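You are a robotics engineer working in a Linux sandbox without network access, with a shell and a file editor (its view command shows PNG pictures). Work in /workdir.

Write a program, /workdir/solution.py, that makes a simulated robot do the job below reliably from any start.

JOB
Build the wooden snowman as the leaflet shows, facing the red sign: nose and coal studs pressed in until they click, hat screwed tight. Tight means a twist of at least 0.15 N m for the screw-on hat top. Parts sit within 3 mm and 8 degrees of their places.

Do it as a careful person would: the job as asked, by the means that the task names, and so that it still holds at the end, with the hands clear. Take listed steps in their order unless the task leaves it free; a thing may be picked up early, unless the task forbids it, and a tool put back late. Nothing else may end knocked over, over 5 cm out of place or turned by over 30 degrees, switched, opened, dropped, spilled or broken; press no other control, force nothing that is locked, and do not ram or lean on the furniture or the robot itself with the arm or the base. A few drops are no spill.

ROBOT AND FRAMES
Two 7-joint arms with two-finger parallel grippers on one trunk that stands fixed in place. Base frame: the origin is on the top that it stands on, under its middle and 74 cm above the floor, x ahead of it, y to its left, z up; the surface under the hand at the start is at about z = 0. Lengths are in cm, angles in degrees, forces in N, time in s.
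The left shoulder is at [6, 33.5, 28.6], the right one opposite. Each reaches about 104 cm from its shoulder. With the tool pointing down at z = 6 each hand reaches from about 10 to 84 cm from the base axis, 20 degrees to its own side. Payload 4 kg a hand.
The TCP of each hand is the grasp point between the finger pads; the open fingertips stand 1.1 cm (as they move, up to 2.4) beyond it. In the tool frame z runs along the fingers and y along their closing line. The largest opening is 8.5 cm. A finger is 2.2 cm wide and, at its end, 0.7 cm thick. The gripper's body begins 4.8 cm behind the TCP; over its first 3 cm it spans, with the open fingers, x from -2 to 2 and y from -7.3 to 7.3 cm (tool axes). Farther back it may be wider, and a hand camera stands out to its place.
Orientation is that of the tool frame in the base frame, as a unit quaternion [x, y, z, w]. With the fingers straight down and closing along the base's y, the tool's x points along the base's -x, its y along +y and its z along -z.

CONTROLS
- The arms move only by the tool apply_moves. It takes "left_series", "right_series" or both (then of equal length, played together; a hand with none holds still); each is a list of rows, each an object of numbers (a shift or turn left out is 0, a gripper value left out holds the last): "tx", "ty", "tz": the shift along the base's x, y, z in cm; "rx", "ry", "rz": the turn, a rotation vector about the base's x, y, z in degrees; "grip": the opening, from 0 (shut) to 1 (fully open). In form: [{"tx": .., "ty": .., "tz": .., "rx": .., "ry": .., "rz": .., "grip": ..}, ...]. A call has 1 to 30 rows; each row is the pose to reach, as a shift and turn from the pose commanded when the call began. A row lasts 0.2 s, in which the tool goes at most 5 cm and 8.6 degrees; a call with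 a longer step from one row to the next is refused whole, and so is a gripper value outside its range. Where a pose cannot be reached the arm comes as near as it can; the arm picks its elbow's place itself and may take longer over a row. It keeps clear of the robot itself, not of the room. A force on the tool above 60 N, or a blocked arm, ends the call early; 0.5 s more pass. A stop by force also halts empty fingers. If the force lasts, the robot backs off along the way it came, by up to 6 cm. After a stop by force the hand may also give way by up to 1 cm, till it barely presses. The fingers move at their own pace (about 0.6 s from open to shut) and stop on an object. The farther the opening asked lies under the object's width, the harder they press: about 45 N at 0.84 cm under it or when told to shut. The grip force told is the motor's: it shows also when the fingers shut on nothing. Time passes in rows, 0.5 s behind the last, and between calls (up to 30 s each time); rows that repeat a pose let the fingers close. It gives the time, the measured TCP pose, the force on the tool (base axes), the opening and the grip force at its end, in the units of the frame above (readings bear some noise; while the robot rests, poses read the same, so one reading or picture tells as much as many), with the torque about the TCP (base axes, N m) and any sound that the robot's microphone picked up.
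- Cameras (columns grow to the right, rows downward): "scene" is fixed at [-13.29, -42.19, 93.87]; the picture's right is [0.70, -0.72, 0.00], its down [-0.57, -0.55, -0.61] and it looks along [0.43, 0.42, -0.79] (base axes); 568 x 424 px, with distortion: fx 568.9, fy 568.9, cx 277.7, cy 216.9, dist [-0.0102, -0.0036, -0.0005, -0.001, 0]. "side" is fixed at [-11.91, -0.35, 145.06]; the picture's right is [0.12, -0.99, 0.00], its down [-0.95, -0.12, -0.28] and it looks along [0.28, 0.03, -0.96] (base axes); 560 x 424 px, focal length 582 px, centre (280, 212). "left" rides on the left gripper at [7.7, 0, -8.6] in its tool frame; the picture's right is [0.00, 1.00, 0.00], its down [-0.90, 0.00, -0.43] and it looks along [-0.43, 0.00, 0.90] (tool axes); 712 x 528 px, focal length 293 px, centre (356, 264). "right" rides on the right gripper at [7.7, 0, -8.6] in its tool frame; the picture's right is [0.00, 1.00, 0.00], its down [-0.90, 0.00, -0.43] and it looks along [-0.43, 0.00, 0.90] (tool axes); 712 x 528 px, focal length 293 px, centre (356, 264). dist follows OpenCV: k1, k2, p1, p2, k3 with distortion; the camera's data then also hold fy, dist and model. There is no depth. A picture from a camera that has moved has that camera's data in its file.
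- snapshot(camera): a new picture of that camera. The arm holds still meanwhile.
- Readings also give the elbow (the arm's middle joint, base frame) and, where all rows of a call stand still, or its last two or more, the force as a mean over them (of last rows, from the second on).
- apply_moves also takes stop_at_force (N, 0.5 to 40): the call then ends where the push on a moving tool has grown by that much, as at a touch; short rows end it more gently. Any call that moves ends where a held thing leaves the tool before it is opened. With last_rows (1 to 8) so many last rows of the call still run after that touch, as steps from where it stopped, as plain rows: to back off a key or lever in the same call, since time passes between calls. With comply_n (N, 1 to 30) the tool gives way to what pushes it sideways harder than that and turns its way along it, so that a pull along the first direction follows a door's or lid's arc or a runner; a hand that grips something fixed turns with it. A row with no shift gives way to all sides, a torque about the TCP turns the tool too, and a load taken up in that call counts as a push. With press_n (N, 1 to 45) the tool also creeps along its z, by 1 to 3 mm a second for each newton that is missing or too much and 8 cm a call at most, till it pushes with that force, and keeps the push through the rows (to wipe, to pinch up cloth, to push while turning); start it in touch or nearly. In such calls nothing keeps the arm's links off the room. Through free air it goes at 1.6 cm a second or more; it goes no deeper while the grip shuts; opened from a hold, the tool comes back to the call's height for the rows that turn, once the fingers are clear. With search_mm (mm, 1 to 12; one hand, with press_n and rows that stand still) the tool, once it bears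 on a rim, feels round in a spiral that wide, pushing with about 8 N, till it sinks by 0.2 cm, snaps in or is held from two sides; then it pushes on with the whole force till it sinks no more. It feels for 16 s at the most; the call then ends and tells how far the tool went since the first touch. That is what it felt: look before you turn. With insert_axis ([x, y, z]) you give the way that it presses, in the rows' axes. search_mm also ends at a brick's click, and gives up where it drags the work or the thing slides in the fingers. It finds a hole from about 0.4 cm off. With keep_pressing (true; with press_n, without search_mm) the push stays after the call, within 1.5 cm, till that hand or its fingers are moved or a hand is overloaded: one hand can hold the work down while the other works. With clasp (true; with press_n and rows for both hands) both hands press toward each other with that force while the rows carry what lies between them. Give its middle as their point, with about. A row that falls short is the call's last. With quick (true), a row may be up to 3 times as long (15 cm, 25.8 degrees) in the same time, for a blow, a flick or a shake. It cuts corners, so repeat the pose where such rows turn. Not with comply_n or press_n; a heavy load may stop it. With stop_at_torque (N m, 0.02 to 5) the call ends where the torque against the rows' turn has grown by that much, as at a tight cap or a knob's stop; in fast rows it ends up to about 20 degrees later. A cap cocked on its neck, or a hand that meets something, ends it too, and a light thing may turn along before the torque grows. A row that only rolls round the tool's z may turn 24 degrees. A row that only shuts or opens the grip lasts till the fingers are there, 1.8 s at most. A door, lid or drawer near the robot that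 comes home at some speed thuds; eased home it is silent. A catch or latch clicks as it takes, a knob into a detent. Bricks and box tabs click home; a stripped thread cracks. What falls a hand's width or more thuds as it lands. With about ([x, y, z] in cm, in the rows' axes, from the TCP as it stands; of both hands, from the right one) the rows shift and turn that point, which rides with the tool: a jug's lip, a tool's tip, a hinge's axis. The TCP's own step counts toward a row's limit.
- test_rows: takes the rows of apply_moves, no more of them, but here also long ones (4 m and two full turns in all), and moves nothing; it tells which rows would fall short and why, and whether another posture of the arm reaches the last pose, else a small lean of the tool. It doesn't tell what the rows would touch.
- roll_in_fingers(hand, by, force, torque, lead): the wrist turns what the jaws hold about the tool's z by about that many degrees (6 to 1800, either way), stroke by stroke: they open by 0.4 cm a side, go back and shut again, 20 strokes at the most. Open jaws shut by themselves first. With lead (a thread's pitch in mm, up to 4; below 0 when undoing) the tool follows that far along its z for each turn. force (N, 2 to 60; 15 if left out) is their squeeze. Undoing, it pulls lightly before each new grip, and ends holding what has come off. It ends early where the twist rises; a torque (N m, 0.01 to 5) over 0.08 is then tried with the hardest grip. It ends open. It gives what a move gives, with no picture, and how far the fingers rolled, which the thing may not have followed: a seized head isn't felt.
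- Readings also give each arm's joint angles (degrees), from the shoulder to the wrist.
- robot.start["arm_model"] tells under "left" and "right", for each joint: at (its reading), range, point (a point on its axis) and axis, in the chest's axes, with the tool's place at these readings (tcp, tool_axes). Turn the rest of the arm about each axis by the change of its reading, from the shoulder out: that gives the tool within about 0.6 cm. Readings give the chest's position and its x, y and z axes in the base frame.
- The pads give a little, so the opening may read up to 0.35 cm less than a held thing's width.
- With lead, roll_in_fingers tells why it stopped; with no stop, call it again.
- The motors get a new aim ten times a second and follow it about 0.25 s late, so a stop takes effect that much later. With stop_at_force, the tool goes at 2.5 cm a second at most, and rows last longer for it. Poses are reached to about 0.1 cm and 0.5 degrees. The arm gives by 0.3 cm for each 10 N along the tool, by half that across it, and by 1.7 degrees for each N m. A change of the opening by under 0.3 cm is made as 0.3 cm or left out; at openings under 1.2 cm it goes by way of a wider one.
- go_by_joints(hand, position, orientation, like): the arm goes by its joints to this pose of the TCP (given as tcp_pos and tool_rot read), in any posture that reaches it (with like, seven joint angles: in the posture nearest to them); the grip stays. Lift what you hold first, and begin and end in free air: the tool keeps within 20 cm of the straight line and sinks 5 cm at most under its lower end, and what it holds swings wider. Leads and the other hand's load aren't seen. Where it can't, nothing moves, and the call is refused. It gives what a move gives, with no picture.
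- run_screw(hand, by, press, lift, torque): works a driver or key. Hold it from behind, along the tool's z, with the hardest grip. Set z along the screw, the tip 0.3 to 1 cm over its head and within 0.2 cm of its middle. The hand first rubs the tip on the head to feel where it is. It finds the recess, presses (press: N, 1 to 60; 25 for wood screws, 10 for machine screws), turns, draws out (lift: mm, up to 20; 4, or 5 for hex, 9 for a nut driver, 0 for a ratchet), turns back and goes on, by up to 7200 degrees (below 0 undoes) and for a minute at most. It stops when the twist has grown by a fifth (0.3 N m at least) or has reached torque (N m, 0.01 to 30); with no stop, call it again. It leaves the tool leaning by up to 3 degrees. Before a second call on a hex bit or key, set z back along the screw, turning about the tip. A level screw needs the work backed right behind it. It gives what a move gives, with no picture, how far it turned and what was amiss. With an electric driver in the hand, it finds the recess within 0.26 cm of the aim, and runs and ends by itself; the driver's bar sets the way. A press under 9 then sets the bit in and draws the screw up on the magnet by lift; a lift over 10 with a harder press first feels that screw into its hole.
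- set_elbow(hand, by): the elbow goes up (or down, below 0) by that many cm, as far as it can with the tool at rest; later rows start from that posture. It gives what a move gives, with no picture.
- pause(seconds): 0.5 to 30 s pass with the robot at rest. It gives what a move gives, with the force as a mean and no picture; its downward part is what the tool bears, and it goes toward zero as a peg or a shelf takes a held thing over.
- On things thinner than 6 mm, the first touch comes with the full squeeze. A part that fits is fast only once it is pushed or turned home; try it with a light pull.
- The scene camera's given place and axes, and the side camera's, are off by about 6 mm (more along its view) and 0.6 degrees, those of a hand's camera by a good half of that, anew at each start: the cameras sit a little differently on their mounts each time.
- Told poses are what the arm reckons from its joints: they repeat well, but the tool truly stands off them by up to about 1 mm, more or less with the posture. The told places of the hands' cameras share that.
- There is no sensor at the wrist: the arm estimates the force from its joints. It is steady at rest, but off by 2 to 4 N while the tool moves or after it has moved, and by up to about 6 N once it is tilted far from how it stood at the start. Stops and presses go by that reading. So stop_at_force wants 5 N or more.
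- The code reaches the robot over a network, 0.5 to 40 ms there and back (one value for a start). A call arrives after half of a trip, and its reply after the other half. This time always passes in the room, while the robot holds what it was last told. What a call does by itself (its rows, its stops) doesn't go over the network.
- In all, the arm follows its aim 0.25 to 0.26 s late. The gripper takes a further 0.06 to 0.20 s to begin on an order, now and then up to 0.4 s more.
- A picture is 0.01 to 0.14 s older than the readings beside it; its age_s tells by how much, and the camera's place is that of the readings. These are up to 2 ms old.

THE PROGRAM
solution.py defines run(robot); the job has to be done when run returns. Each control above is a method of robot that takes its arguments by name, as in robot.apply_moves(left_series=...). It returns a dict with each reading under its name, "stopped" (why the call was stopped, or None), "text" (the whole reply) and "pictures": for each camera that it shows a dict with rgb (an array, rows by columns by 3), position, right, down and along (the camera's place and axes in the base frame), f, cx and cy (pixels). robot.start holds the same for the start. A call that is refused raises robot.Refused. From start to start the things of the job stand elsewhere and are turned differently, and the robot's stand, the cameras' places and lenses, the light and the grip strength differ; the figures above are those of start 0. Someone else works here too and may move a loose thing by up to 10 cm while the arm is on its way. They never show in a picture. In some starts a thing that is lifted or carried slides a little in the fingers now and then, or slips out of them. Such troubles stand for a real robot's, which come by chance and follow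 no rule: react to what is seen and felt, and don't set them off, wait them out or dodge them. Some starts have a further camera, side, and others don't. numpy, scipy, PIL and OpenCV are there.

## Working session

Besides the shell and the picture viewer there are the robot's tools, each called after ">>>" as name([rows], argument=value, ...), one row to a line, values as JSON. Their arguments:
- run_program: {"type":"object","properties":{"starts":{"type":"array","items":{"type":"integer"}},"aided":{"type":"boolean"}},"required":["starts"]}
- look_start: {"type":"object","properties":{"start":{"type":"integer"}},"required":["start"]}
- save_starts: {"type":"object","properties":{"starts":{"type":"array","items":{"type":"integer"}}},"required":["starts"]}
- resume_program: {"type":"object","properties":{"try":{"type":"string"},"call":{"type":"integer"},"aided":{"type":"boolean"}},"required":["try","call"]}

Start 0 reads:
t: 0.0
left_tcp_pos: [43.52, 14.89, 31.11]
left_tool_rot: [0.0, 1.0, 0.0, 0.001]
left_contact_force: [0.0, 0.0, 0.0]
left_torque: [0.0, 0.0, 0.0]
left_gripper_width: 8.52
left_gripper_force: 0.0
left_joint angles: [-0.7, 18.9, -36.5, 87.0, 11.4, 77.9, 143.2]
left_elbow: [19.2, 33.79, 68.49]
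right_tcp_pos: [40.39, -21.95, 28.4]
right_tool_rot: [0.0, 1.0, 0.0, 0.0]
right_contact_force: [0.0, 0.0, 0.0]
right_torque: [0.0, 0.0, 0.0]
right_gripper_width: 8.52
right_gripper_force: 0.0
right_joint angles: [-34.3, 21.9, -70.5, 99.6, 21.4, 73.9, 139.0]
right_elbow: [17.9, -42.29, 67.9]
chest position: [-0.02, -0.01, 28.57]
chest axes: [[1.0, -0.0002, 0.0], [0.0002, 1.0, 0.0], [0.0, 0.0, 1.0]]
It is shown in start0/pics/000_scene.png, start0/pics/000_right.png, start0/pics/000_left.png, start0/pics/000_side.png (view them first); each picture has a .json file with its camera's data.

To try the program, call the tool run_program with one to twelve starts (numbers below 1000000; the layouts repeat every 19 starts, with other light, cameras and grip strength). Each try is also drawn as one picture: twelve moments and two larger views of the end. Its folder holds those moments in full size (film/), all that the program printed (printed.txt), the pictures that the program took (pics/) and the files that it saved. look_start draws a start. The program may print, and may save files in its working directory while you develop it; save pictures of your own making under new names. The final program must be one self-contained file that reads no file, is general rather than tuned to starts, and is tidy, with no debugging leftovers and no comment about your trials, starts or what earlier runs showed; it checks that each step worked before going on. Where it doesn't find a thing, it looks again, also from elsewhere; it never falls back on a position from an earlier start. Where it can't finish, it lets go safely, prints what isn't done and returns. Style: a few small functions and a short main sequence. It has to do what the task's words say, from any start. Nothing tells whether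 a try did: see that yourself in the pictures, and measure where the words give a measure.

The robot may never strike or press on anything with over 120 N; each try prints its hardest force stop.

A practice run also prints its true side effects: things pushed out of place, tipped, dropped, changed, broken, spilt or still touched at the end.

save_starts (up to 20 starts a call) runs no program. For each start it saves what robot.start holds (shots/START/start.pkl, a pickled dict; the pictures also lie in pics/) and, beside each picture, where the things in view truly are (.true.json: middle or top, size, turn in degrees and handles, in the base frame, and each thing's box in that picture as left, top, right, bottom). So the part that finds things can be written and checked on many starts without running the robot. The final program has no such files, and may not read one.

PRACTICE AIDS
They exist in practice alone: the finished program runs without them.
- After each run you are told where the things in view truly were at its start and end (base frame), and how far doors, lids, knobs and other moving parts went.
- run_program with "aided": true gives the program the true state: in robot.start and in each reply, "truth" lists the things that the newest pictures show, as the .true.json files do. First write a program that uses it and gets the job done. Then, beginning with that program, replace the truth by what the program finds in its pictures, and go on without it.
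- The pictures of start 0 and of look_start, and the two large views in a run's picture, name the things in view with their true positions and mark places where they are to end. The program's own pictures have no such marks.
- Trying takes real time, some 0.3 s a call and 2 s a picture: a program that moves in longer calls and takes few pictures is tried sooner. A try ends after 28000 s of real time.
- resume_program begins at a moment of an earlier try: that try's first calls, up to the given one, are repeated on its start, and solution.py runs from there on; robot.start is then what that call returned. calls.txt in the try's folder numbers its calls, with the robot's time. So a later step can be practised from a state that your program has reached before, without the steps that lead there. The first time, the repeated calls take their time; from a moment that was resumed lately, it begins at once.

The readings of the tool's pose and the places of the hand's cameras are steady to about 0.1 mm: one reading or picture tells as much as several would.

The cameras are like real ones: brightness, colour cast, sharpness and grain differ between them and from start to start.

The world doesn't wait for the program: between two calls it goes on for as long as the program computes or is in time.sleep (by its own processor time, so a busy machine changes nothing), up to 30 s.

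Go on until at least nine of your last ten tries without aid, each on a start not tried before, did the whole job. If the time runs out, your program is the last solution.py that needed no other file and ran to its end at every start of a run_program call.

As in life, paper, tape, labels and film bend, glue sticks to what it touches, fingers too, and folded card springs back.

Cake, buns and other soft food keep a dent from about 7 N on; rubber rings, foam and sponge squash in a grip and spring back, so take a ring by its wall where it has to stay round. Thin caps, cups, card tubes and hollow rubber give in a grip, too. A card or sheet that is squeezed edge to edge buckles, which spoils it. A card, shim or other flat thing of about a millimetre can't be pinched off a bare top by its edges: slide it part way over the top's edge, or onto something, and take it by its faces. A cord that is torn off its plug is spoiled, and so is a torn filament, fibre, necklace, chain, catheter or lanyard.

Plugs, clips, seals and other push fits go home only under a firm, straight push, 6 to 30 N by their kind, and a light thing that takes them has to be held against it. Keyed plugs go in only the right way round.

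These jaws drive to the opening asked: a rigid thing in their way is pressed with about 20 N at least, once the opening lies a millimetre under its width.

```bash
cd /workdir; ls -laR . | head -60; cat start0/pics/*.json; nproc; python3 -c "import cv2, scipy, numpy; print(cv2.__version__, scipy.__version__, numpy.__version__)"; pip list 2>/dev/null
```

```text
.:
total 16
drwxr-xr-x  4 agent agent 4096 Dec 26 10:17 .
drwxr-xr-x 22 root  root  4096 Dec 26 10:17 ..
drwxr-xr-x  2 agent agent 4096 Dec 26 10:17 pics
drwxr-xr-x  3 agent agent 4096 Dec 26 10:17 start0

./pics:
total 8
drwxr-xr-x 2 agent agent 4096 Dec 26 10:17 .
drwxr-xr-x 4 agent agent 4096 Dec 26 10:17 ..

./start0:
total 12
drwxr-xr-x 3 agent agent 4096 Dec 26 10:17 .
drwxr-xr-x 4 agent agent 4096 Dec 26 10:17 ..
drwxr-xr-x 2 agent agent 4096 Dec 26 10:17 pics

./start0/pics:
total 1912
drwxr-xr-x 2 agent agent   4096 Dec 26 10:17 .
drwxr-xr-x 3 agent agent   4096 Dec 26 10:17 ..
-rw-r--r-- 1 agent agent    193 Jan  1  1970 000_left.json
-rw-r--r-- 1 agent agent 532802 Jan  1  1970 000_left.png
-rw-r--r-- 1 agent agent    192 Jan  1  1970 000_right.json
-rw-r--r-- 1 agent agent 589902 Jan  1  1970 000_right.png
-rw-r--r-- 1 agent agent    275 Jan  1  1970 000_scene.json
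-rw-r--r-- 1 agent agent 406263 Jan  1  1970 000_scene.png
-rw-r--r-- 1 agent agent    197 Jan  1  1970 000_side.json
-rw-r--r-- 1 agent agent 389367 Jan  1  1970 000_side.png
{"position": [35.7, 14.85, 39.65], "right": [0.0007, 1.0, -0.0002], "down": [0.9022, -0.0006, 0.4313], "along": [0.4313, -0.0006, -0.9022], "f": 293.0, "cx": 356.0, "cy": 264.0, "age_s": 0.109}{"position": [32.81, -21.97, 37.03], "right": [0.0013, 1.0, 0.0002], "down": [0.9023, -0.0013, 0.431], "along": [0.431, -0.0003, -0.9023], "f": 293.0, "cx": 356.0, "cy": 264.0, "age_s": 0.108}{"position": [-13.29, -42.19, 93.87], "right": [0.6971, -0.717, 0.0], "down": [-0.5699, -0.5542, -0.6067], "along": [0.435, 0.4229, -0.7949], "f": 568.9, "cx": 277.7, "cy": 216.9, "fy": 568.9, "dist": [-0.0102, -0.0036, -0.0005, -0.001, 0], "model": "radial", "age_s": 0.106}{"position": [-11.91, -0.35, 145.06], "right": [0.1223, -0.9925, 0.0], "down": [-0.9529, -0.1174, -0.2796], "along": [0.2775, 0.0342, -0.9601], "f": 582.5, "cx": 280.0, "cy": 212.0, "age_s": 0.109}2
4.12.0 1.16.1 2.3.5
```

View /workdir/start0/pics/000_scene.png

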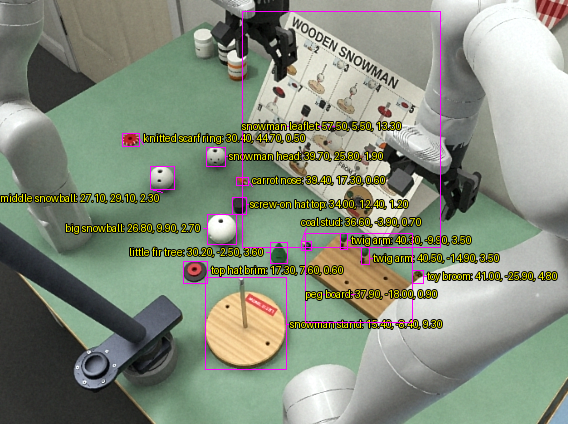

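View /workdir/start0/pics/000_right.png

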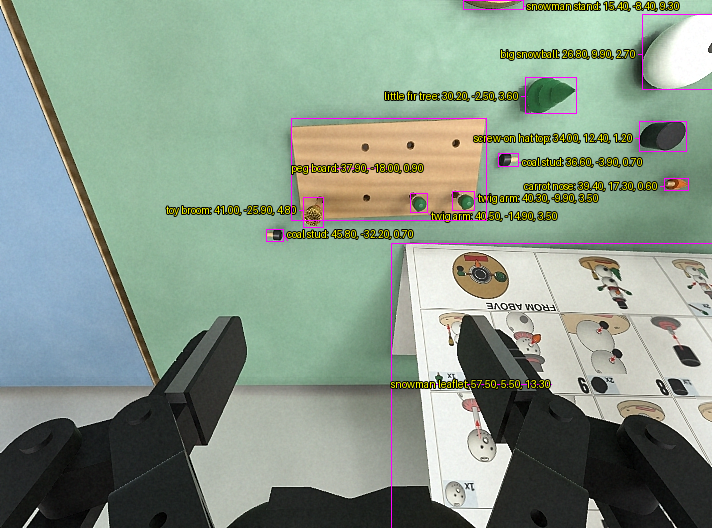

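View /workdir/start0/pics/000_left.png

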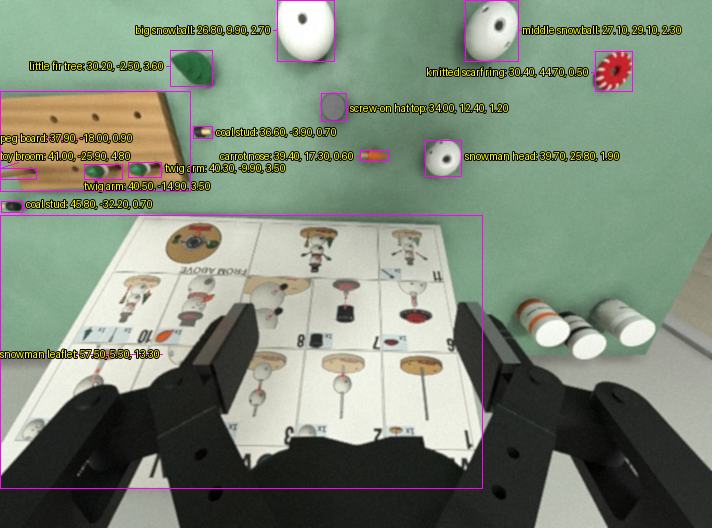

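View /workdir/start0/pics/000_side.png

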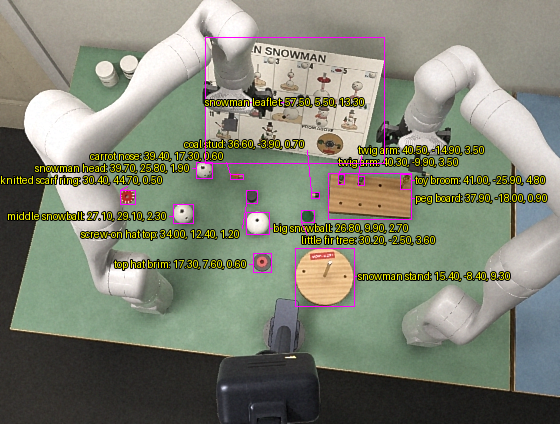

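>>> save_starts(starts=[0,1,2,3,4,5,6,7,8,9,10,11,12,13,14,15,16,17,18])

```text
shots/0: start.pkl, pics/000_scene.true.json, pics/000_right.true.json, pics/000_left.true.json, pics/000_side.true.json
shots/1: start.pkl, pics/000_scene.true.json, pics/000_right.true.json, pics/000_left.true.json, pics/000_side.true.json
shots/2: start.pkl, pics/000_scene.true.json, pics/000_right.true.json, pics/000_left.true.json, pics/000_side.true.json
shots/3: start.pkl, pics/000_scene.true.json, pics/000_right.true.json, pics/000_left.true.json, pics/000_side.true.json
shots/4: start.pkl, pics/000_scene.true.json, pics/000_right.true.json, pics/000_left.true.json, pics/000_side.true.json
shots/5: start.pkl, pics/000_scene.true.json, pics/000_right.true.json, pics/000_left.true.json, pics/000_side.true.json
shots/6: start.pkl, pics/000_scene.true.json, pics/000_right.true.json, pics/000_left.true.json, pics/000_side.true.json
shots/7: start.pkl, pics/000_scene.true.json, pics/000_right.true.json, pics/000_left.true.json, pics/000_side.true.json
shots/8: start.pkl, pics/000_scene.true.json, pics/000_right.true.json, pics/000_left.true.json, pics/000_side.true.json
shots/9: start.pkl, pics/000_scene.true.json, pics/000_right.true.json, pics/000_left.true.json, pics/000_side.true.json
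shots/10: start.pkl, pics/000_scene.true.json, pics/000_right.true.json, pics/000_left.true.json, pics/000_side.true.json
shots/11: start.pkl, pics/000_scene.true.json, pics/000_right.true.json, pics/000_left.true.json, pics/000_side.true.json
shots/12: start.pkl, pics/000_scene.true.json, pics/000_right.true.json, pics/000_left.true.json, pics/000_side.true.json
shots/13: start.pkl, pics/000_scene.true.json, pics/000_right.true.json, pics/000_left.true.json, pics/000_side.true.json
shots/14: start.pkl, pics/000_scene.true.json, pics/000_right.true.json, pics/000_left.true.json, pics/000_side.true.json
shots/15: start.pkl, pics/000_scene.true.json, pics/000_right.true.json, pics/000_left.true.json, pics/000_side.true.json
shots/16: start.pkl, pics/000_scene.true.json, pics/000_right.true.json, pics/000_left.true.json, pics/000_side.true.json
shots/17: start.pkl, pics/000_scene.true.json, pics/000_right.true.json, pics/000_left.true.json, pics/000_side.true.json
shots/18: start.pkl, pics/000_scene.true.json, pics/000_right.true.json, pics/000_left.true.json, pics/000_side.true.json
```

```bash
cd /workdir; ls shots/0 shots/0/pics shots/1/pics; for c in scene side left; do cat shots/0/pics/000_$c.true.json; echo; echo; done; python3 -c "
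import pickle
s=pickle.load(open('shots/0/start.pkl','rb'))
for k,v in s.items():
    if k=='pictures':
        for c,p in v.items(): print(c,{a:(b if a!='rgb' else b.shape) for a,b in p.items()})
    else: print(k,repr(v))
"
```

```text
shots/0:
pics
start.pkl

shots/0/pics:
000_left.json
000_left.png
000_left.true.json
000_right.json
000_right.png
000_right.true.json
000_scene.json
000_scene.png
000_scene.true.json
000_side.json
000_side.png
000_side.true.json

shots/1/pics:
000_left.json
000_left.png
000_left.true.json
000_right.json
000_right.png
000_right.true.json
000_scene.json
000_scene.png
000_scene.true.json
000_side.json
000_side.png
000_side.true.json
{"time_s": 0.0, "things": [{"name": "snowman stand", "centre": [15.4, -8.4, 9.3], "size": [14.2, 14.2, 18.6], "yaw": 102.0, "tilt": 0, "foot_top_z": [0.0, 18.6], "box": [205, 277, 286, 369]}, {"name": "big snowball", "centre": [26.8, 9.9, 2.7], "size": [5.7, 5.4, 5.7], "yaw": -97.0, "tilt": 90, "foot_top_z": [0.0, 5.4], "box": [207, 214, 236, 244]}, {"name": "middle snowball", "centre": [27.1, 29.1, 2.3], "size": [5.0, 4.5, 4.9], "yaw": -137.0, "tilt": 90, "foot_top_z": [0.0, 4.5], "box": [150, 166, 174, 189]}, {"name": "snowman head", "centre": [39.7, 25.8, 1.9], "size": [4.2, 3.7, 4.1], "yaw": -46.0, "tilt": 90, "foot_top_z": [0.0, 3.7], "box": [206, 147, 225, 166]}, {"name": "knitted scarf ring", "centre": [30.4, 44.7, 0.5], "size": [3.7, 3.7, 0.9], "yaw": -5.0, "tilt": 0, "foot_top_z": [0.0, 0.9], "box": [122, 133, 139, 146]}, {"name": "top hat brim", "centre": [17.3, 7.6, 0.6], "size": [4.5, 4.5, 1.1], "yaw": -154.0, "tilt": 0, "foot_top_z": [0.0, 1.1], "box": [183, 261, 207, 283]}, {"name": "twig arm", "centre": [40.3, -9.9, 3.5], "size": [1.4, 1.4, 6.1], "yaw": 2.0, "tilt": 0, "foot_top_z": [0.4, 6.5], "box":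 [340, 233, 347, 249]}, {"name": "twig arm", "centre": [40.5, -14.9, 3.5], "size": [1.4, 1.4, 6.1], "yaw": 2.0, "tilt": 0, "foot_top_z": [0.4, 6.5], "box": [361, 247, 369, 264]}, {"name": "little fir tree", "centre": [30.2, -2.5, 3.6], "size": [3.1, 3.1, 7.1], "yaw": 39.0, "tilt": 0, "foot_top_z": [0.0, 7.1], "box": [270, 242, 287, 263]}, {"name": "toy broom", "centre": [41.0, -25.9, 4.8], "size": [1.6, 1.6, 8.8], "yaw": -88.0, "tilt": 0, "foot_top_z": [0.4, 9.2], "box": [412, 270, 423, 283]}, {"name": "screw-on hat top", "centre": [34.0, 12.4, 1.2], "size": [2.8, 2.8, 2.4], "yaw": -43.0, "tilt": 0, "foot_top_z": [0.0, 2.4], "box": [232, 197, 246, 214]}, {"name": "carrot nose", "centre": [39.4, 17.3, 0.6], "size": [1.3, 1.3, 3.7], "yaw": 86.0, "tilt": 104, "foot_top_z": [-0.5, 1.7], "box": [236, 177, 248, 185]}, {"name": "coal stud", "centre": [36.6, -3.9, 0.7], "size": [1.4, 1.4, 2.0], "yaw": 93.0, "tilt": 90, "foot_top_z": [0.0, 1.4], "box": [301, 241, 311, 250]}, {"name": "coal stud", "centre": [45.8, -32.2, 0.7], "size": [1.4, 1.4, 2.0], "yaw": -94.0, "tilt": 90, "foot_top_z": [0.0, 1.4]}, {"name": "peg board", "centre": [37.9, -18.0, 0.9], "size": [21.0, 10.4, 1.8], "yaw": -88.0, "tilt": 0, "foot_top_z": [0.0, 1.8], "box": [305, 233, 412, 322]}, {"name": "snowman leaflet", "centre": [57.5, 5.5, 13.3], "size": [42.0, 19.3, 26.5], "yaw": -92.0, "tilt": 0, "foot_top_z": [0.0, 26.5], "box": [242, 11, 440, 247]}]}

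{"time_s": 0.0, "things": [{"name": "snowman stand", "centre": [15.4, -8.4, 9.3], "size": [14.2, 14.2, 18.6], "yaw": 102.0, "tilt": 0, "foot_top_z": [0.0, 18.6], "box": [295, 248, 354, 306]}, {"name": "big snowball", "centre": [26.8, 9.9, 2.7], "size": [5.7, 5.4, 5.7], "yaw": -97.0, "tilt": 90, "foot_top_z": [0.0, 5.4], "box": [246, 212, 269, 234]}, {"name": "middle snowball", "centre": [27.1, 29.1, 2.3], "size": [5.0, 4.5, 4.9], "yaw": -137.0, "tilt": 90, "foot_top_z": [0.0, 4.5], "box": [173, 204, 193, 223]}, {"name": "snowman head", "centre": [39.7, 25.8, 1.9], "size": [4.2, 3.7, 4.1], "yaw": -46.0, "tilt": 90, "foot_top_z": [0.0, 3.7], "box": [196, 162, 212, 178]}, {"name": "knitted scarf ring", "centre": [30.4, 44.7, 0.5], "size": [3.7, 3.7, 0.9], "yaw": -5.0, "tilt": 0, "foot_top_z": [0.0, 0.9], "box": [120, 190, 135, 204]}, {"name": "top hat brim", "centre": [17.3, 7.6, 0.6], "size": [4.5, 4.5, 1.1], "yaw": -154.0, "tilt": 0, "foot_top_z": [0.0, 1.1], "box": [253, 253, 271, 272]}, {"name": "twig arm", "centre": [40.3, -9.9, 3.5], "size": [1.4, 1.4, 6.1], "yaw": 2.0, "tilt": 0, "foot_top_z": [0.4, 6.5], "box": [338, 174, 344, 184]}, {"name": "twig arm", "centre": [40.5, -14.9, 3.5], "size": [1.4, 1.4, 6.1], "yaw": 2.0, "tilt": 0, "foot_top_z": [0.4, 6.5], "box": [358, 176, 364, 185]}, {"name": "little fir tree", "centre": [30.2, -2.5, 3.6], "size": [3.1, 3.1, 7.1], "yaw": 39.0, "tilt": 0, "foot_top_z": [0.0, 7.1], "box": [301, 210, 314, 222]}, {"name": "toy broom", "centre": [41.0, -25.9, 4.8], "size": [1.6, 1.6, 8.8], "yaw": -88.0, "tilt": 0, "foot_top_z": [0.4, 9.2], "box": [400, 174, 411, 189]}, {"name": "screw-on hat top", "centre": [34.0, 12.4, 1.2], "size": [2.8, 2.8, 2.4], "yaw": -43.0, "tilt": 0, "foot_top_z": [0.0, 2.4], "box": [246, 190, 257, 203]}, {"name":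 "carrot nose", "centre": [39.4, 17.3, 0.6], "size": [1.3, 1.3, 3.7], "yaw": 86.0, "tilt": 104, "foot_top_z": [-0.5, 1.7], "box": [230, 174, 243, 179]}, {"name": "coal stud", "centre": [36.6, -3.9, 0.7], "size": [1.4, 1.4, 2.0], "yaw": 93.0, "tilt": 90, "foot_top_z": [0.0, 1.4], "box": [311, 192, 319, 198]}, {"name": "coal stud", "centre": [45.8, -32.2, 0.7], "size": [1.4, 1.4, 2.0], "yaw": -94.0, "tilt": 90, "foot_top_z": [0.0, 1.4]}, {"name": "peg board", "centre": [37.9, -18.0, 0.9], "size": [21.0, 10.4, 1.8], "yaw": -88.0, "tilt": 0, "foot_top_z": [0.0, 1.8], "box": [328, 173, 411, 219]}, {"name": "snowman leaflet", "centre": [57.5, 5.5, 13.3], "size": [42.0, 19.3, 26.5], "yaw": -92.0, "tilt": 0, "foot_top_z": [0.0, 26.5], "box": [205, 37, 384, 163]}]}

{"time_s": 0.0, "things": [{"name": "snowman stand", "centre": [15.4, -8.4, 9.3], "size": [14.2, 14.2, 18.6], "yaw": 102.0, "tilt": 0, "foot_top_z": [0.0, 18.6]}, {"name": "big snowball", "centre": [26.8, 9.9, 2.7], "size": [5.7, 5.4, 5.7], "yaw": -97.0, "tilt": 90, "foot_top_z": [0.0, 5.4], "box": [277, 0, 334, 61]}, {"name": "middle snowball", "centre": [27.1, 29.1, 2.3], "size": [5.0, 4.5, 4.9], "yaw": -137.0, "tilt": 90, "foot_top_z": [0.0, 4.5], "box": [465, 0, 518, 61]}, {"name": "snowman head", "centre": [39.7, 25.8, 1.9], "size": [4.2, 3.7, 4.1], "yaw": -46.0, "tilt": 90, "foot_top_z": [0.0, 3.7], "box": [425, 140, 461, 176]}, {"name": "knitted scarf ring", "centre": [30.4, 44.7, 0.5], "size": [3.7, 3.7, 0.9], "yaw": -5.0, "tilt": 0, "foot_top_z": [0.0, 0.9], "box": [595, 51, 632, 91]}, {"name": "top hat brim", "centre": [17.3, 7.6, 0.6], "size": [4.5, 4.5, 1.1], "yaw": -154.0, "tilt": 0, "foot_top_z": [0.0, 1.1]}, {"name": "twig arm", "centre": [40.3, -9.9, 3.5], "size": [1.4, 1.4, 6.1], "yaw": 2.0, "tilt": 0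, "foot_top_z": [0.4, 6.5], "box": [128, 162, 161, 177]}, {"name": "twig arm", "centre": [40.5, -14.9, 3.5], "size": [1.4, 1.4, 6.1], "yaw": 2.0, "tilt": 0, "foot_top_z": [0.4, 6.5], "box": [84, 164, 122, 179]}, {"name": "little fir tree", "centre": [30.2, -2.5, 3.6], "size": [3.1, 3.1, 7.1], "yaw": 39.0, "tilt": 0, "foot_top_z": [0.0, 7.1], "box": [170, 50, 212, 86]}, {"name": "toy broom", "centre": [41.0, -25.9, 4.8], "size": [1.6, 1.6, 8.8], "yaw": -88.0, "tilt": 0, "foot_top_z": [0.4, 9.2], "box": [0, 168, 36, 179]}, {"name": "screw-on hat top", "centre": [34.0, 12.4, 1.2], "size": [2.8, 2.8, 2.4], "yaw": -43.0, "tilt": 0, "foot_top_z": [0.0, 2.4], "box": [321, 93, 346, 121]}, {"name": "carrot nose", "centre": [39.4, 17.3, 0.6], "size": [1.3, 1.3, 3.7], "yaw": 86.0, "tilt": 104, "foot_top_z": [-0.5, 1.7], "box": [360, 150, 388, 161]}, {"name": "coal stud", "centre": [36.6, -3.9, 0.7], "size": [1.4, 1.4, 2.0], "yaw": 93.0, "tilt": 90, "foot_top_z": [0.0, 1.4], "box": [193, 126, 212, 138]}, {"name": "coal stud", "centre": [45.8, -32.2, 0.7], "size": [1.4, 1.4, 2.0], "yaw": -94.0, "tilt": 90, "foot_top_z": [0.0, 1.4], "box": [1, 201, 22, 212]}, {"name": "peg board", "centre": [37.9, -18.0, 0.9], "size": [21.0, 10.4, 1.8], "yaw": -88.0, "tilt": 0, "foot_top_z": [0.0, 1.8], "box": [0, 91, 190, 191]}, {"name": "snowman leaflet", "centre": [57.5, 5.5, 13.3], "size": [42.0, 19.3, 26.5], "yaw": -92.0, "tilt": 0, "foot_top_z": [0.0, 26.5], "box": [0, 215, 482, 488]}]}

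stopped None
text 't: 0.0\nleft_tcp_pos: [43.52, 14.89, 31.11]\nleft_tool_rot: [0.0, 1.0, 0.0, 0.001]\nleft_contact_force: [0.0, 0.0, 0.0]\nleft_torque: [0.0, 0.0, 0.0]\nleft_gripper_width: 8.52\nleft_gripper_force: 0.0\nleft_joint angles: [-0.7, 18.9, -36.5, 87.0, 11.4, 77.9, 143.2]\nleft_elbow: [19.2, 33.79, 68.49]\nright_tcp_pos: [40.39, -21.95, 28.4]\nright_tool_rot: [0.0, 1.0, 0.0, 0.0]\nright_contact_force: [0.0, 0.0, 0.0]\nright_torque: [0.0, 0.0, 0.0]\nright_gripper_width: 8.52\nright_gripper_force: 0.0\nright_joint angles: [-34.3, 21.9, -70.5, 99.6, 21.4, 73.9, 139.0]\nright_elbow: [17.9, -42.29, 67.9]\nchest position: [-0.02, -0.01, 28.57]\nchest axes: [[1.0, -0.0002, 0.0], [0.0002, 1.0, 0.0], [0.0, 0.0, 1.0]]'
t 0.0
left_tcp_pos [43.52, 14.89, 31.11]
left_tool_rot [0.0, 1.0, 0.0, 0.001]
left_contact_force [0.0, 0.0, 0.0]
left_torque [0.0, 0.0, 0.0]
left_gripper_width 8.52
left_gripper_force 0.0
left_joint angles [-0.7, 18.9, -36.5, 87.0, 11.4, 77.9, 143.2]
left_elbow [19.2, 33.79, 68.49]
right_tcp_pos [40.39, -21.95, 28.4]
right_tool_rot [0.0, 1.0, 0.0, 0.0]
right_contact_force [0.0, 0.0, 0.0]
right_torque [0.0, 0.0, 0.0]
right_gripper_width 8.52
right_gripper_force 0.0
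right_joint angles [-34.3, 21.9, -70.5, 99.6, 21.4, 73.9, 139.0]
right_elbow [17.9, -42.29, 67.9]
chest position [-0.02, -0.01, 28.57]
chest axes [[1.0, -0.0002, 0.0], [0.0002, 1.0, 0.0], [0.0, 0.0, 1.0]]
scene {'position': array([-13.29, -42.19,  93.87]), 'right': array([ 0.6971, -0.717 ,  0.    ]), 'down': array([-0.5699, -0.5542, -0.6067]), 'along': array([ 0.435 ,  0.4229, -0.7949]), 'f': 568.9, 'cx': 277.7, 'cy': 216.9, 'fy': 568.9, 'dist': array([-0.0102, -0.0036, -0.0005, -0.001 ,  0.    ]), 'model': 'radial', 'age_s': 0.106, 'rgb': (424, 568, 3)}
right {'position': array([ 32.81, -21.97,  37.03]), 'right': array([1.3e-03, 1.0e+00, 2.0e-04]), 'down': array([ 0.9023, -0.0013,  0.431 ]), 'along': array([ 4.310e-01, -3.000e-04, -9.023e-01]), 'f': 293.0, 'cx': 356.0, 'cy': 264.0, 'age_s': 0.108, 'rgb': (528, 712, 3)}
left {'position': array([35.7 , 14.85, 39.65]), 'right': array([ 7.e-04,  1.e+00, -2.e-04]), 'down': array([ 9.022e-01, -6.000e-04,  4.313e-01]), 'along': array([ 4.313e-01, -6.000e-04, -9.022e-01]), 'f': 293.0, 'cx': 356.0, 'cy': 264.0, 'age_s': 0.109, 'rgb': (528, 712, 3)}
side {'position': array([-11.91,  -0.35, 145.06]), 'right': array([ 0.1223, -0.9925,  0.    ]), 'down': array([-0.9529, -0.1174, -0.2796]), 'along': array([ 0.2775,  0.0342, -0.9601]), 'f': 582.5, 'cx': 280.0, 'cy': 212.0, 'age_s': 0.109, 'rgb': (424, 560, 3)}
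arm_model {'left': {'at': [-0.69, 18.87, -36.53, 86.96, 11.38, 77.87, 143.23], 'range': [[-175.0, 175.0], [-126.0, 126.0], [-175.0, 175.0], [2.0, 145.0], [-175.0, 175.0], [-117.0, 117.0], [-175.0, 175.0]], 'point': [[6.0, 33.0, -12.83], [5.99, 33.54, 0.0], [12.79, 34.26, 19.91], [19.24, 33.82, 39.94], [35.22, 21.11, 35.7], [43.51, 14.9, 33.48], [43.51, 14.89, 16.74]], 'axis': [[0.0, 0.0, -1.0], [-0.012, 0.9999, 0.0], [0.3234, 0.0039, 0.9463], [0.5535, 0.8103, -0.1925], [0.7835, -0.585, -0.2093], [0.5983, 0.8012, 0.0005], [0.0009, -0.0001, -1.0]], 'slides': [False, False, False, False, False, False, False], 'tcp': [43.53, 14.88, 2.53], 'tool_axes': [[-1.0, -0.0003, -0.0009], [-0.0003, 1.0, -0.0001], [0.0009, -0.0001, -1.0]]}, 'right': {'at': [-34.31, 21.85, -70.46, 99.58, 21.41, 73.86, 139.0], 'range': [[-175.0, 175.0], [-126.0, 126.0], [-175.0, 175.0], [2.0, 145.0], [-175.0, 175.0], [-117.0, 117.0], [-175.0, 175.0]], 'point': [[6.0, -33.0, -12.83], [5.7, -33.44, 0.0], [11.81, -38.38, 19.53], [17.93, -42.31, 39.28], [32.71, -28.69, 33.73], [40.39, -22.0, 30.79], [40.39, -21.98, 14.04]], 'axis': [[0.0, 0.0, 1.0], [0.5637, 0.826, 0.0], [-0.3075, 0.2098, -0.9281], [-0.534, 0.7693, 0.3508], [-0.7254, -0.63, 0.2772], [-0.6557, 0.755, 0.0001], [-0.0006, -0.0006, 1.0]], 'slides': [False, False, False, False, False, False, False], 'tcp': [40.39, -21.97, -0.16], 'tool_axes': [[-1.0, 0.0005, -0.0006], [0.0005, 1.0, 0.0006], [0.0006, 0.0006, -1.0]]}}
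```

```bash
cd /workdir; mkdir -p dev; cat > dev/overview.py <<'E'
import pickle, json, numpy as np, cv2, glob
for s in range(19):
    st=pickle.load(open(f'shots/{s}/start.pkl','rb'))
    T=json.load(open(f'shots/{s}/pics/000_scene.true.json'))['things']
    print('==',s, list(st['pictures']), st['left_tcp_pos'], st['right_tcp_pos'], st['chest position'], st['pictures']['scene']['position'], [ (c,p['rgb'].shape[:2],p['f']) for c,p in st['pictures'].items()])
    for t in T: print('   ',t['name'],t['centre'],t['size'],t['yaw'],t['tilt'],t['foot_top_z'], {k:v for k,v in t.items() if k not in('name','centre','size','yaw','tilt','foot_top_z','box')} or '')
E
python3 dev/overview.py > dev/ov.txt; head -110 dev/ov.txt; grep == dev/ov.txt
python3 -c "
import pickle, numpy as np, cv2
for cam in ['scene','side']:
  ims=[]
  for s in range(19):
    st=pickle.load(open(f'shots/{s}/start.pkl','rb'))
    im=cv2.resize(st['pictures'][cam]['rgb'],(568,424))[:,:,::-1].copy()
    cv2.putText(im,str(s),(5,30),0,1,(0,0,255),2)
    ims.append(im)
  ims.append(ims[0]*0)
  cv2.imwrite(f'dev/{cam}A.png',np.vstack([np.hstack(ims[i*3:i*3+3]) for i in range(3)]))
  cv2.imwrite(f'dev/{cam}B.png',np.vstack([np.hstack(ims[9+i*3:9+i*3+3]) for i in range(3)]))
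"
```

```text
== 0 ['scene', 'right', 'left', 'side'] [43.52, 14.89, 31.11] [40.39, -21.95, 28.4] [-0.02, -0.01, 28.57] [-13.29 -42.19  93.87] [('scene', (424, 568), 568.9), ('right', (528, 712), 293.0), ('left', (528, 712), 293.0), ('side', (424, 560), 582.5)]
    snowman stand [15.4, -8.4, 9.3] [14.2, 14.2, 18.6] 102.0 0 [0.0, 18.6] 
    big snowball [26.8, 9.9, 2.7] [5.7, 5.4, 5.7] -97.0 90 [0.0, 5.4] 
    middle snowball [27.1, 29.1, 2.3] [5.0, 4.5, 4.9] -137.0 90 [0.0, 4.5] 
    snowman head [39.7, 25.8, 1.9] [4.2, 3.7, 4.1] -46.0 90 [0.0, 3.7] 
    knitted scarf ring [30.4, 44.7, 0.5] [3.7, 3.7, 0.9] -5.0 0 [0.0, 0.9] 
    top hat brim [17.3, 7.6, 0.6] [4.5, 4.5, 1.1] -154.0 0 [0.0, 1.1] 
    twig arm [40.3, -9.9, 3.5] [1.4, 1.4, 6.1] 2.0 0 [0.4, 6.5] 
    twig arm [40.5, -14.9, 3.5] [1.4, 1.4, 6.1] 2.0 0 [0.4, 6.5] 
    little fir tree [30.2, -2.5, 3.6] [3.1, 3.1, 7.1] 39.0 0 [0.0, 7.1] 
    toy broom [41.0, -25.9, 4.8] [1.6, 1.6, 8.8] -88.0 0 [0.4, 9.2] 
    screw-on hat top [34.0, 12.4, 1.2] [2.8, 2.8, 2.4] -43.0 0 [0.0, 2.4] 
    carrot nose [39.4, 17.3, 0.6] [1.3, 1.3, 3.7] 86.0 104 [-0.5, 1.7] 
    coal stud [36.6, -3.9, 0.7] [1.4, 1.4, 2.0] 93.0 90 [0.0, 1.4] 
    coal stud [45.8, -32.2, 0.7] [1.4, 1.4, 2.0] -94.0 90 [0.0, 1.4] 
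    peg board [37.9, -18.0, 0.9] [21.0, 10.4, 1.8] -88.0 0 [0.0, 1.8] 
    snowman leaflet [57.5, 5.5, 13.3] [42.0, 19.3, 26.5] -92.0 0 [0.0, 26.5] 
== 1 ['scene', 'right', 'left', 'side'] [46.02, 28.91, 24.44] [44.27, -12.28, 28.58] [0.0, -0.01, 28.59] [44.05 76.56 59.12] [('scene', (424, 568), 441.4), ('right', (528, 712), 293.0), ('left', (528, 712), 293.0), ('side', (424, 560), 434.4)]
    snowman stand [30.7, 9.4, 9.3] [14.2, 14.2, 18.6] -60.0 0 [0.0, 18.6] 
    big snowball [21.2, 26.9, 2.7] [5.7, 5.4, 5.7] -88.0 90 [0.0, 5.4] 
    middle snowball [29.1, 36.6, 2.3] [5.0, 4.5, 4.9] -120.0 90 [0.0, 4.5] 
    snowman head [27.9, 26.4, 1.9] [4.2, 3.7, 4.1] -85.0 90 [0.0, 3.7] 
    knitted scarf ring [41.3, 35.8, 0.5] [3.7, 3.7, 0.9] -108.0 0 [0.0, 0.9] 
    top hat brim [9.2, 18.8, 0.6] [4.5, 4.5, 1.1] -133.0 0 [0.0, 1.1] 
    twig arm [35.7, -8.2, 3.5] [1.4, 1.4, 6.1] 1.0 0 [0.4, 6.5] 
    twig arm [35.7, -13.2, 3.5] [1.4, 1.4, 6.1] 1.0 0 [0.4, 6.5] 
    little fir tree [8.8, 5.3, 3.6] [3.1, 3.1, 7.1] -118.0 0 [0.0, 7.1] 
    toy broom [35.9, -24.2, 4.8] [1.6, 1.6, 8.8] -89.0 0 [0.4, 9.2] 
    screw-on hat top [21.0, -12.6, 1.2] [2.8, 2.8, 2.4] 34.0 0 [0.0, 2.4] 
    carrot nose [6.5, -6.6, 0.6] [1.3, 1.3, 3.7] 14.0 104 [-0.5, 1.7] 
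    coal stud [38.8, 24.5, 0.7] [1.4, 1.4, 2.0] -150.0 90 [0.0, 1.4] 
    coal stud [14.8, -2.8, 0.7] [1.4, 1.4, 2.0] 140.0 90 [0.0, 1.4] 
    snowman leaflet [54.4, 7.2, 13.3] [42.0, 19.3, 26.5] -87.0 0 [0.0, 26.5] 
    peg board [33.0, -16.3, 0.9] [21.0, 10.4, 1.8] -89.0 0 [0.0, 1.8] 
== 2 ['scene', 'right', 'left', 'side'] [45.19, 8.39, 29.84] [49.32, -40.48, 30.68] [-0.0, 0.0, 28.59] [  43.15 -100.22   95.78] [('scene', (424, 568), 568.9), ('right', (528, 712), 293.0), ('left', (528, 712), 293.0), ('side', (424, 560), 582.5)]
    snowman stand [30.7, 1.5, 9.3] [14.2, 14.2, 18.6] -84.0 0 [0.0, 18.6] 
    big snowball [17.3, 15.8, 2.7] [5.7, 5.4, 5.7] -96.0 90 [0.0, 5.4] 
    middle snowball [34.4, 35.1, 2.3] [5.0, 4.5, 4.9] -116.0 90 [0.0, 4.5] 
    snowman head [33.5, 19.9, 1.9] [4.2, 3.7, 4.1] -60.0 90 [0.0, 3.7] 
    knitted scarf ring [45.3, 35.9, 0.5] [3.7, 3.7, 0.9] -33.0 0 [0.0, 0.9] 
    top hat brim [31.4, -39.8, 0.6] [4.5, 4.5, 1.1] 61.0 0 [0.0, 1.1] 
    twig arm [41.2, -12.0, 3.5] [1.4, 1.4, 6.1] -2.0 0 [0.4, 6.5] 
    twig arm [41.0, -17.0, 3.5] [1.4, 1.4, 6.1] -2.0 0 [0.4, 6.5] 
    little fir tree [16.5, -5.2, 3.6] [3.1, 3.1, 7.1] 121.0 0 [0.0, 7.1] 
    toy broom [40.7, -28.0, 4.8] [1.6, 1.6, 8.8] -92.0 0 [0.4, 9.2] 
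    screw-on hat top [21.5, -29.6, 1.2] [2.8, 2.8, 2.4] -84.0 0 [0.0, 2.4] 
    carrot nose [48.5, -8.8, 0.6] [1.3, 1.3, 3.7] 45.0 104 [-0.5, 1.7] 
    coal stud [17.9, -19.6, 0.7] [1.4, 1.4, 2.0] 148.0 90 [0.0, 1.4] 
    coal stud [43.7, -2.4, 0.7] [1.4, 1.4, 2.0] 161.0 90 [0.0, 1.4] 
    snowman leaflet [61.6, 10.4, 13.3] [42.0, 19.3, 26.5] -91.0 0 [0.0, 26.5] 
    peg board [38.1, -19.9, 0.9] [21.0, 10.4, 1.8] -92.0 0 [0.0, 1.8] 
== 3 ['scene', 'right', 'left', 'side'] [42.15, 18.5, 31.92] [45.92, -29.1, 29.97] [-0.0, 0.01, 28.58] [19.49 68.03 70.38] [('scene', (424, 568), 459.4), ('right', (528, 712), 293.0), ('left', (528, 712), 293.0), ('side', (424, 560), 504.5)]
    snowman stand [19.6, 0.6, 9.3] [14.2, 14.2, 18.6] -72.0 0 [0.0, 18.6] 
    big snowball [16.4, 17.8, 2.7] [5.7, 5.4, 5.7] -34.0 90 [0.0, 5.4] 
    middle snowball [23.7, 28.6, 2.3] [5.0, 4.5, 4.9] -128.0 90 [0.0, 4.5] 
    snowman head [30.3, 14.6, 1.9] [4.2, 3.7, 4.1] -105.0 90 [0.0, 3.7] 
    knitted scarf ring [31.6, 27.3, 0.5] [3.7, 3.7, 0.9] 85.0 0 [0.0, 0.9] 
    top hat brim [16.3, -18.1, 0.6] [4.5, 4.5, 1.1] -72.0 0 [0.0, 1.1] 
    twig arm [43.2, -1.3, 3.5] [1.4, 1.4, 6.1] -9.0 0 [0.4, 6.5] 
    twig arm [42.5, -6.2, 3.5] [1.4, 1.4, 6.1] -9.0 0 [0.4, 6.5] 
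    little fir tree [37.9, -25.0, 3.6] [3.1, 3.1, 7.1] -4.0 0 [0.0, 7.1] 
    toy broom [40.8, -17.1, 4.8] [1.6, 1.6, 8.8] -99.0 0 [0.4, 9.2] 
    screw-on hat top [23.1, -19.0, 1.2] [2.8, 2.8, 2.4] -68.0 0 [0.0, 2.4] 
    carrot nose [40.9, 18.9, 0.6] [1.3, 1.3, 3.7] 127.0 104 [-0.5, 1.7] 
    coal stud [19.7, -12.1, 0.7] [1.4, 1.4, 2.0] -115.0 90 [0.0, 1.4] 
    coal stud [29.0, -23.6, 0.7] [1.4, 1.4, 2.0] 76.0 90 [0.0, 1.4] 
    snowman leaflet [59.4, 10.5, 13.3] [42.0, 19.3, 26.5] -85.0 0 [0.0, 26.5] 
    peg board [39.3, -8.8, 0.9] [21.0, 10.4, 1.8] -99.0 0 [0.0, 1.8] 
== 4 ['scene', 'right', 'left', 'side'] [45.24, 30.12, 29.74] [37.2, -5.53, 33.91] [-0.02, 0.0, 28.58] [21.09 79.53 60.73] [('scene', (424, 568), 457.3), ('right', (528, 712), 293.0), ('left', (528, 712), 293.0), ('side', (424, 560), 532.7)]
    snowman stand [23.0, 13.0, 9.3] [14.2, 14.2, 18.6] -85.0 0 [0.0, 18.6] 
    big snowball [13.6, 26.4, 2.7] [5.7, 5.4, 5.7] -88.0 90 [0.0, 5.4] 
    middle snowball [26.8, 35.5, 2.3] [5.0, 4.5, 4.9] -144.0 90 [0.0, 4.5] 
    snowman head [38.2, 22.8, 1.9] [4.2, 3.7, 4.1] -41.0 90 [0.0, 3.7] 
    knitted scarf ring [40.7, 36.8, 0.5] [3.7, 3.7, 0.9] 88.0 0 [0.0, 0.9] 
    top hat brim [37.8, -2.9, 0.6] [4.5, 4.5, 1.1] 92.0 0 [0.0, 1.1] 
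    twig arm [29.7, -7.1, 3.5] [1.4, 1.4, 6.1] -4.0 0 [0.4, 6.5] 
    twig arm [29.4, -12.1, 3.5] [1.4, 1.4, 6.1] -4.0 0 [0.4, 6.5] 
    little fir tree [10.9, 8.5, 3.6] [3.1, 3.1, 7.1] 0.0 0 [0.0, 7.1] 
    toy broom [28.7, -23.0, 4.8] [1.6, 1.6, 8.8] -94.0 0 [0.4, 9.2] 
    screw-on hat top [31.1, -29.9, 1.2] [2.8, 2.8, 2.4] -29.0 0 [0.0, 2.4] 
    carrot nose [38.0, 4.9, 0.6] [1.3, 1.3, 3.7] 25.0 104 [-0.5, 1.7] 
    coal stud [38.0, 12.1, 0.7] [1.4, 1.4, 2.0] 117.0 90 [0.0, 1.4] 
    coal stud [15.5, -12.8, 0.7] [1.4, 1.4, 2.0] -56.0 90 [0.0, 1.4] 
    snowman leaflet [56.3, 9.1, 13.3] [42.0, 19.3, 26.5] -89.0 0 [0.0, 26.5] 
    wood paint pot [58.5, 48.6, 3.1] [4.7, 4.7, 6.2] -65.0 0 [0.0, 6.2] 
== 5 ['scene', 'right', 'left', 'side'] [45.29, -8.31, 32.79] [48.25, -58.81, 24.6] [-0.0, -0.0, 28.57] [-19.71  22.97  89.28] [('scene', (424, 568), 405.3), ('right', (528, 712), 293.0), ('left', (528, 712), 293.0), ('side', (424, 560), 582.5)]
    snowman stand [21.4, -6.1, 9.3] [14.2, 14.2, 18.6] 4.0 0 [0.0, 18.6] 
    big snowball [17.0, 7.6, 2.7] [5.7, 5.4, 5.7] -72.0 90 [0.0, 5.4] 
    middle snowball [31.9, 20.1, 2.3] [5.0, 4.5, 4.9] -88.0 90 [0.0, 4.5] 
    snowman head [21.8, 16.6, 1.9] [4.2, 3.7, 4.1] -67.0 90 [0.0, 3.7] 
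    knitted scarf ring [12.0, 23.5, 0.5] [3.7, 3.7, 0.9] -151.0 0 [0.0, 0.9] 
    top hat brim [21.5, -36.2, 0.6] [4.5, 4.5, 1.1] 115.0 0 [0.0, 1.1] 
    twig arm [38.2, -18.8, 3.5] [1.4, 1.4, 6.1] -5.0 0 [0.4, 6.5] 
    twig arm [37.7, -23.7, 3.5] [1.4, 1.4, 6.1] -5.0 0 [0.4, 6.5] 
    little fir tree [33.3, 9.9, 3.6] [3.1, 3.1, 7.1] 34.0 0 [0.0, 7.1] 
    toy broom [36.7, -34.7, 4.8] [1.6, 1.6, 8.8] -95.0 0 [0.4, 9.2] 
    screw-on hat top [55.0, -28.9, 1.2] [2.8, 2.8, 2.4] 162.0 0 [0.0, 2.4] 
    carrot nose [23.0, -25.3, 0.6] [1.3, 1.3, 3.7] -1.0 104 [-0.5, 1.7] 
    coal stud [32.6, -44.4, 0.7] [1.4, 1.4, 2.0] -55.0 90 [0.0, 1.4] 
    coal stud [22.3, -18.5, 0.7] [1.4, 1.4, 2.0] -132.0 90 [0.0, 1.4] 
    snowman leaflet [55.5, 2.0, 13.3] [42.0, 19.3, 26.5] -85.0 0 [0.0, 26.5] 
    carousel pillar [37.5, -91.0, 7.1] [1.8, 1.8, 13.2] -90.0 0 [0.5, 13.7] 
== 6 ['scene', 'right', 'left', 'side'] [50.37, 57.36, 26.89] [37.24, 5.67, 31.15] [0.0, -0.01, 28.57] [-24.97 -45.4   68.81] [('scene', (424, 568), 538.8), ('right', (528, 712), 293.0), ('left', (528, 712), 293.0), ('side', (424, 560), 467.3)]
    snowman stand [6.8, 16.1, 9.3] [14.2, 14.2, 18.6] -153.0 0 [0.0, 18.6] 
    big snowball [17.1, 32.0, 2.7] [5.7, 5.4, 5.7] -55.0 90 [0.0, 5.4] 
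    middle snowball [14.6, 46.1, 2.3] [5.0, 4.5, 4.9] -89.0 90 [0.0, 4.5] 
    snowman head [33.6, 31.0, 1.9] [4.2, 3.7, 4.1] -46.0 90 [0.0, 3.7] 
    knitted scarf ring [39.2, 41.5, 0.5] [3.7, 3.7, 0.9] 19.0 0 [0.0, 0.9] 
    top hat brim [8.7, -2.7, 0.6] [4.5, 4.5, 1.1] -71.0 0 [0.0, 1.1] 
    twig arm [33.7, 4.5, 3.5] [1.4, 1.4, 6.1] 2.0 0 [0.4, 6.5] 
== 0 ['scene', 'right', 'left', 'side'] [43.52, 14.89, 31.11] [40.39, -21.95, 28.4] [-0.02, -0.01, 28.57] [-13.29 -42.19  93.87] [('scene', (424, 568), 568.9), ('right', (528, 712), 293.0), ('left', (528, 712), 293.0), ('side', (424, 560), 582.5)]
== 1 ['scene', 'right', 'left', 'side'] [46.02, 28.91, 24.44] [44.27, -12.28, 28.58] [0.0, -0.01, 28.59] [44.05 76.56 59.12] [('scene', (424, 568), 441.4), ('right', (528, 712), 293.0), ('left', (528, 712), 293.0), ('side', (424, 560), 434.4)]
== 2 ['scene', 'right', 'left', 'side'] [45.19, 8.39, 29.84] [49.32, -40.48, 30.68] [-0.0, 0.0, 28.59] [  43.15 -100.22   95.78] [('scene', (424, 568), 568.9), ('right', (528, 712), 293.0), ('left', (528, 712), 293.0), ('side', (424, 560), 582.5)]
== 3 ['scene', 'right', 'left', 'side'] [42.15, 18.5, 31.92] [45.92, -29.1, 29.97] [-0.0, 0.01, 28.58] [19.49 68.03 70.38] [('scene', (424, 568), 459.4), ('right', (528, 712), 293.0), ('left', (528, 712), 293.0), ('side', (424, 560), 504.5)]
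== 4 ['scene', 'right', 'left', 'side'] [45.24, 30.12, 29.74] [37.2, -5.53, 33.91] [-0.02, 0.0, 28.58] [21.09 79.53 60.73] [('scene', (424, 568), 457.3), ('right', (528, 712), 293.0), ('left', (528, 712), 293.0), ('side', (424, 560), 532.7)]
== 5 ['scene', 'right', 'left', 'side'] [45.29, -8.31, 32.79] [48.25, -58.81, 24.6] [-0.0, -0.0, 28.57] [-19.71  22.97  89.28] [('scene', (424, 568), 405.3), ('right', (528, 712), 293.0), ('left', (528, 712), 293.0), ('side', (424, 560), 582.5)]
== 6 ['scene', 'right', 'left', 'side'] [50.37, 57.36, 26.89] [37.24, 5.67, 31.15] [0.0, -0.01, 28.57] [-24.97 -45.4   68.81] [('scene', (424, 568), 538.8), ('right', (528, 712), 293.0), ('left', (528, 712), 293.0), ('side', (424, 560), 467.3)]
== 7 ['scene', 'right', 'left', 'side'] [49.04, 23.45, 25.41] [42.47, -17.82, 34.43] [-0.01, -0.0, 28.57] [32.6  67.98 63.99] [('scene', (424, 568), 446.3), ('right', (528, 712), 293.0), ('left', (528, 712), 293.0), ('side', (424, 560), 441.4)]
== 8 ['scene', 'right', 'left', 'side'] [45.38, 29.91, 34.92] [43.75, -14.15, 34.93] [0.0, -0.0, 28.59] [ 31.5  -60.43  63.15] [('scene', (424, 568), 528.8), ('right', (528, 712), 293.0), ('left', (528, 712), 293.0), ('side', (424, 560), 389.2)]
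== 9 ['scene', 'right', 'left', 'side'] [45.22, 8.44, 30.7] [51.67, -25.61, 25.66] [0.01, -0.0, 28.58] [ 9.1  73.11 59.04] [('scene', (424, 568), 479.5), ('right', (528, 712), 293.0), ('left', (528, 712), 293.0), ('side', (424, 560), 533.7)]
== 10 ['scene', 'right', 'left', 'side'] [39.26, 24.02, 34.09] [44.46, -11.94, 32.02] [0.01, -0.01, 28.58] [-15.51 -28.22  81.45] [('scene', (424, 568), 500.3), ('right', (528, 712), 293.0), ('left', (528, 712), 293.0), ('side', (424, 560), 492.8)]
== 11 ['scene', 'right', 'left', 'side'] [46.26, 28.55, 32.66] [43.76, -14.12, 29.25] [-0.0, -0.02, 28.59] [ 8.27 74.13 65.22] [('scene', (424, 568), 557.0), ('right', (528, 712), 293.0), ('left', (528, 712), 293.0), ('side', (424, 560), 484.0)]
== 12 ['scene', 'right', 'left', 'side'] [44.88, 9.88, 30.6] [45.92, -29.11, 26.17] [-0.01, -0.01, 28.58] [40.75 62.78 72.48] [('scene', (424, 568), 530.5), ('right', (528, 712), 293.0), ('left', (528, 712), 293.0), ('side', (424, 560), 547.9)]
== 13 ['scene', 'right', 'left', 'side'] [44.72, 30.79, 35.11] [37.63, -2.44, 26.29] [0.01, -0.0, 28.58] [28.18 73.4  76.36] [('scene', (424, 568), 428.3), ('right', (528, 712), 293.0), ('left', (528, 712), 293.0), ('side', (424, 560), 582.5)]
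== 14 ['scene', 'right', 'left', 'side'] [37.5, 2.38, 25.72] [43.59, -41.24, 28.66] [-0.01, 0.0, 28.57] [50.57 66.57 62.21] [('scene', (424, 568), 459.9), ('right', (528, 712), 293.0), ('left', (528, 712), 293.0), ('side', (424, 560), 525.8)]
== 15 ['scene', 'right', 'left', 'side'] [54.21, 3.63, 34.03] [48.78, -41.69, 32.9] [0.01, -0.0, 28.57] [ 11.45 -79.66  60.41] [('scene', (424, 568), 431.8), ('right', (528, 712), 293.0), ('left', (528, 712), 293.0), ('side', (424, 560), 509.9)]
== 16 ['scene', 'right', 'left', 'side'] [43.67, 14.52, 26.27] [41.45, -19.86, 32.97] [0.01, -0.01, 28.58] [ 21.63 -57.78  75.28] [('scene', (424, 568), 527.7), ('right', (528, 712), 293.0), ('left', (528, 712), 293.0), ('side', (424, 560), 498.6)]
== 17 ['scene', 'right', 'left', 'side'] [47.1, 27.06, 31.32] [43.96, -13.67, 27.19] [0.01, 0.01, 28.56] [-15.55 -31.9   84.35] [('scene', (424, 568), 453.0), ('right', (528, 712), 293.0), ('left', (528, 712), 293.0), ('side', (424, 560), 432.3)]
== 18 ['scene', 'right', 'left', 'side'] [48.28, 25.02, 30.61] [44.83, -10.42, 25.72] [0.0, -0.01, 28.57] [-13.27 -28.29  81.45] [('scene', (424, 568), 533.4), ('right', (528, 712), 293.0), ('left', (528, 712), 293.0), ('side', (424, 560), 492.5)]
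```

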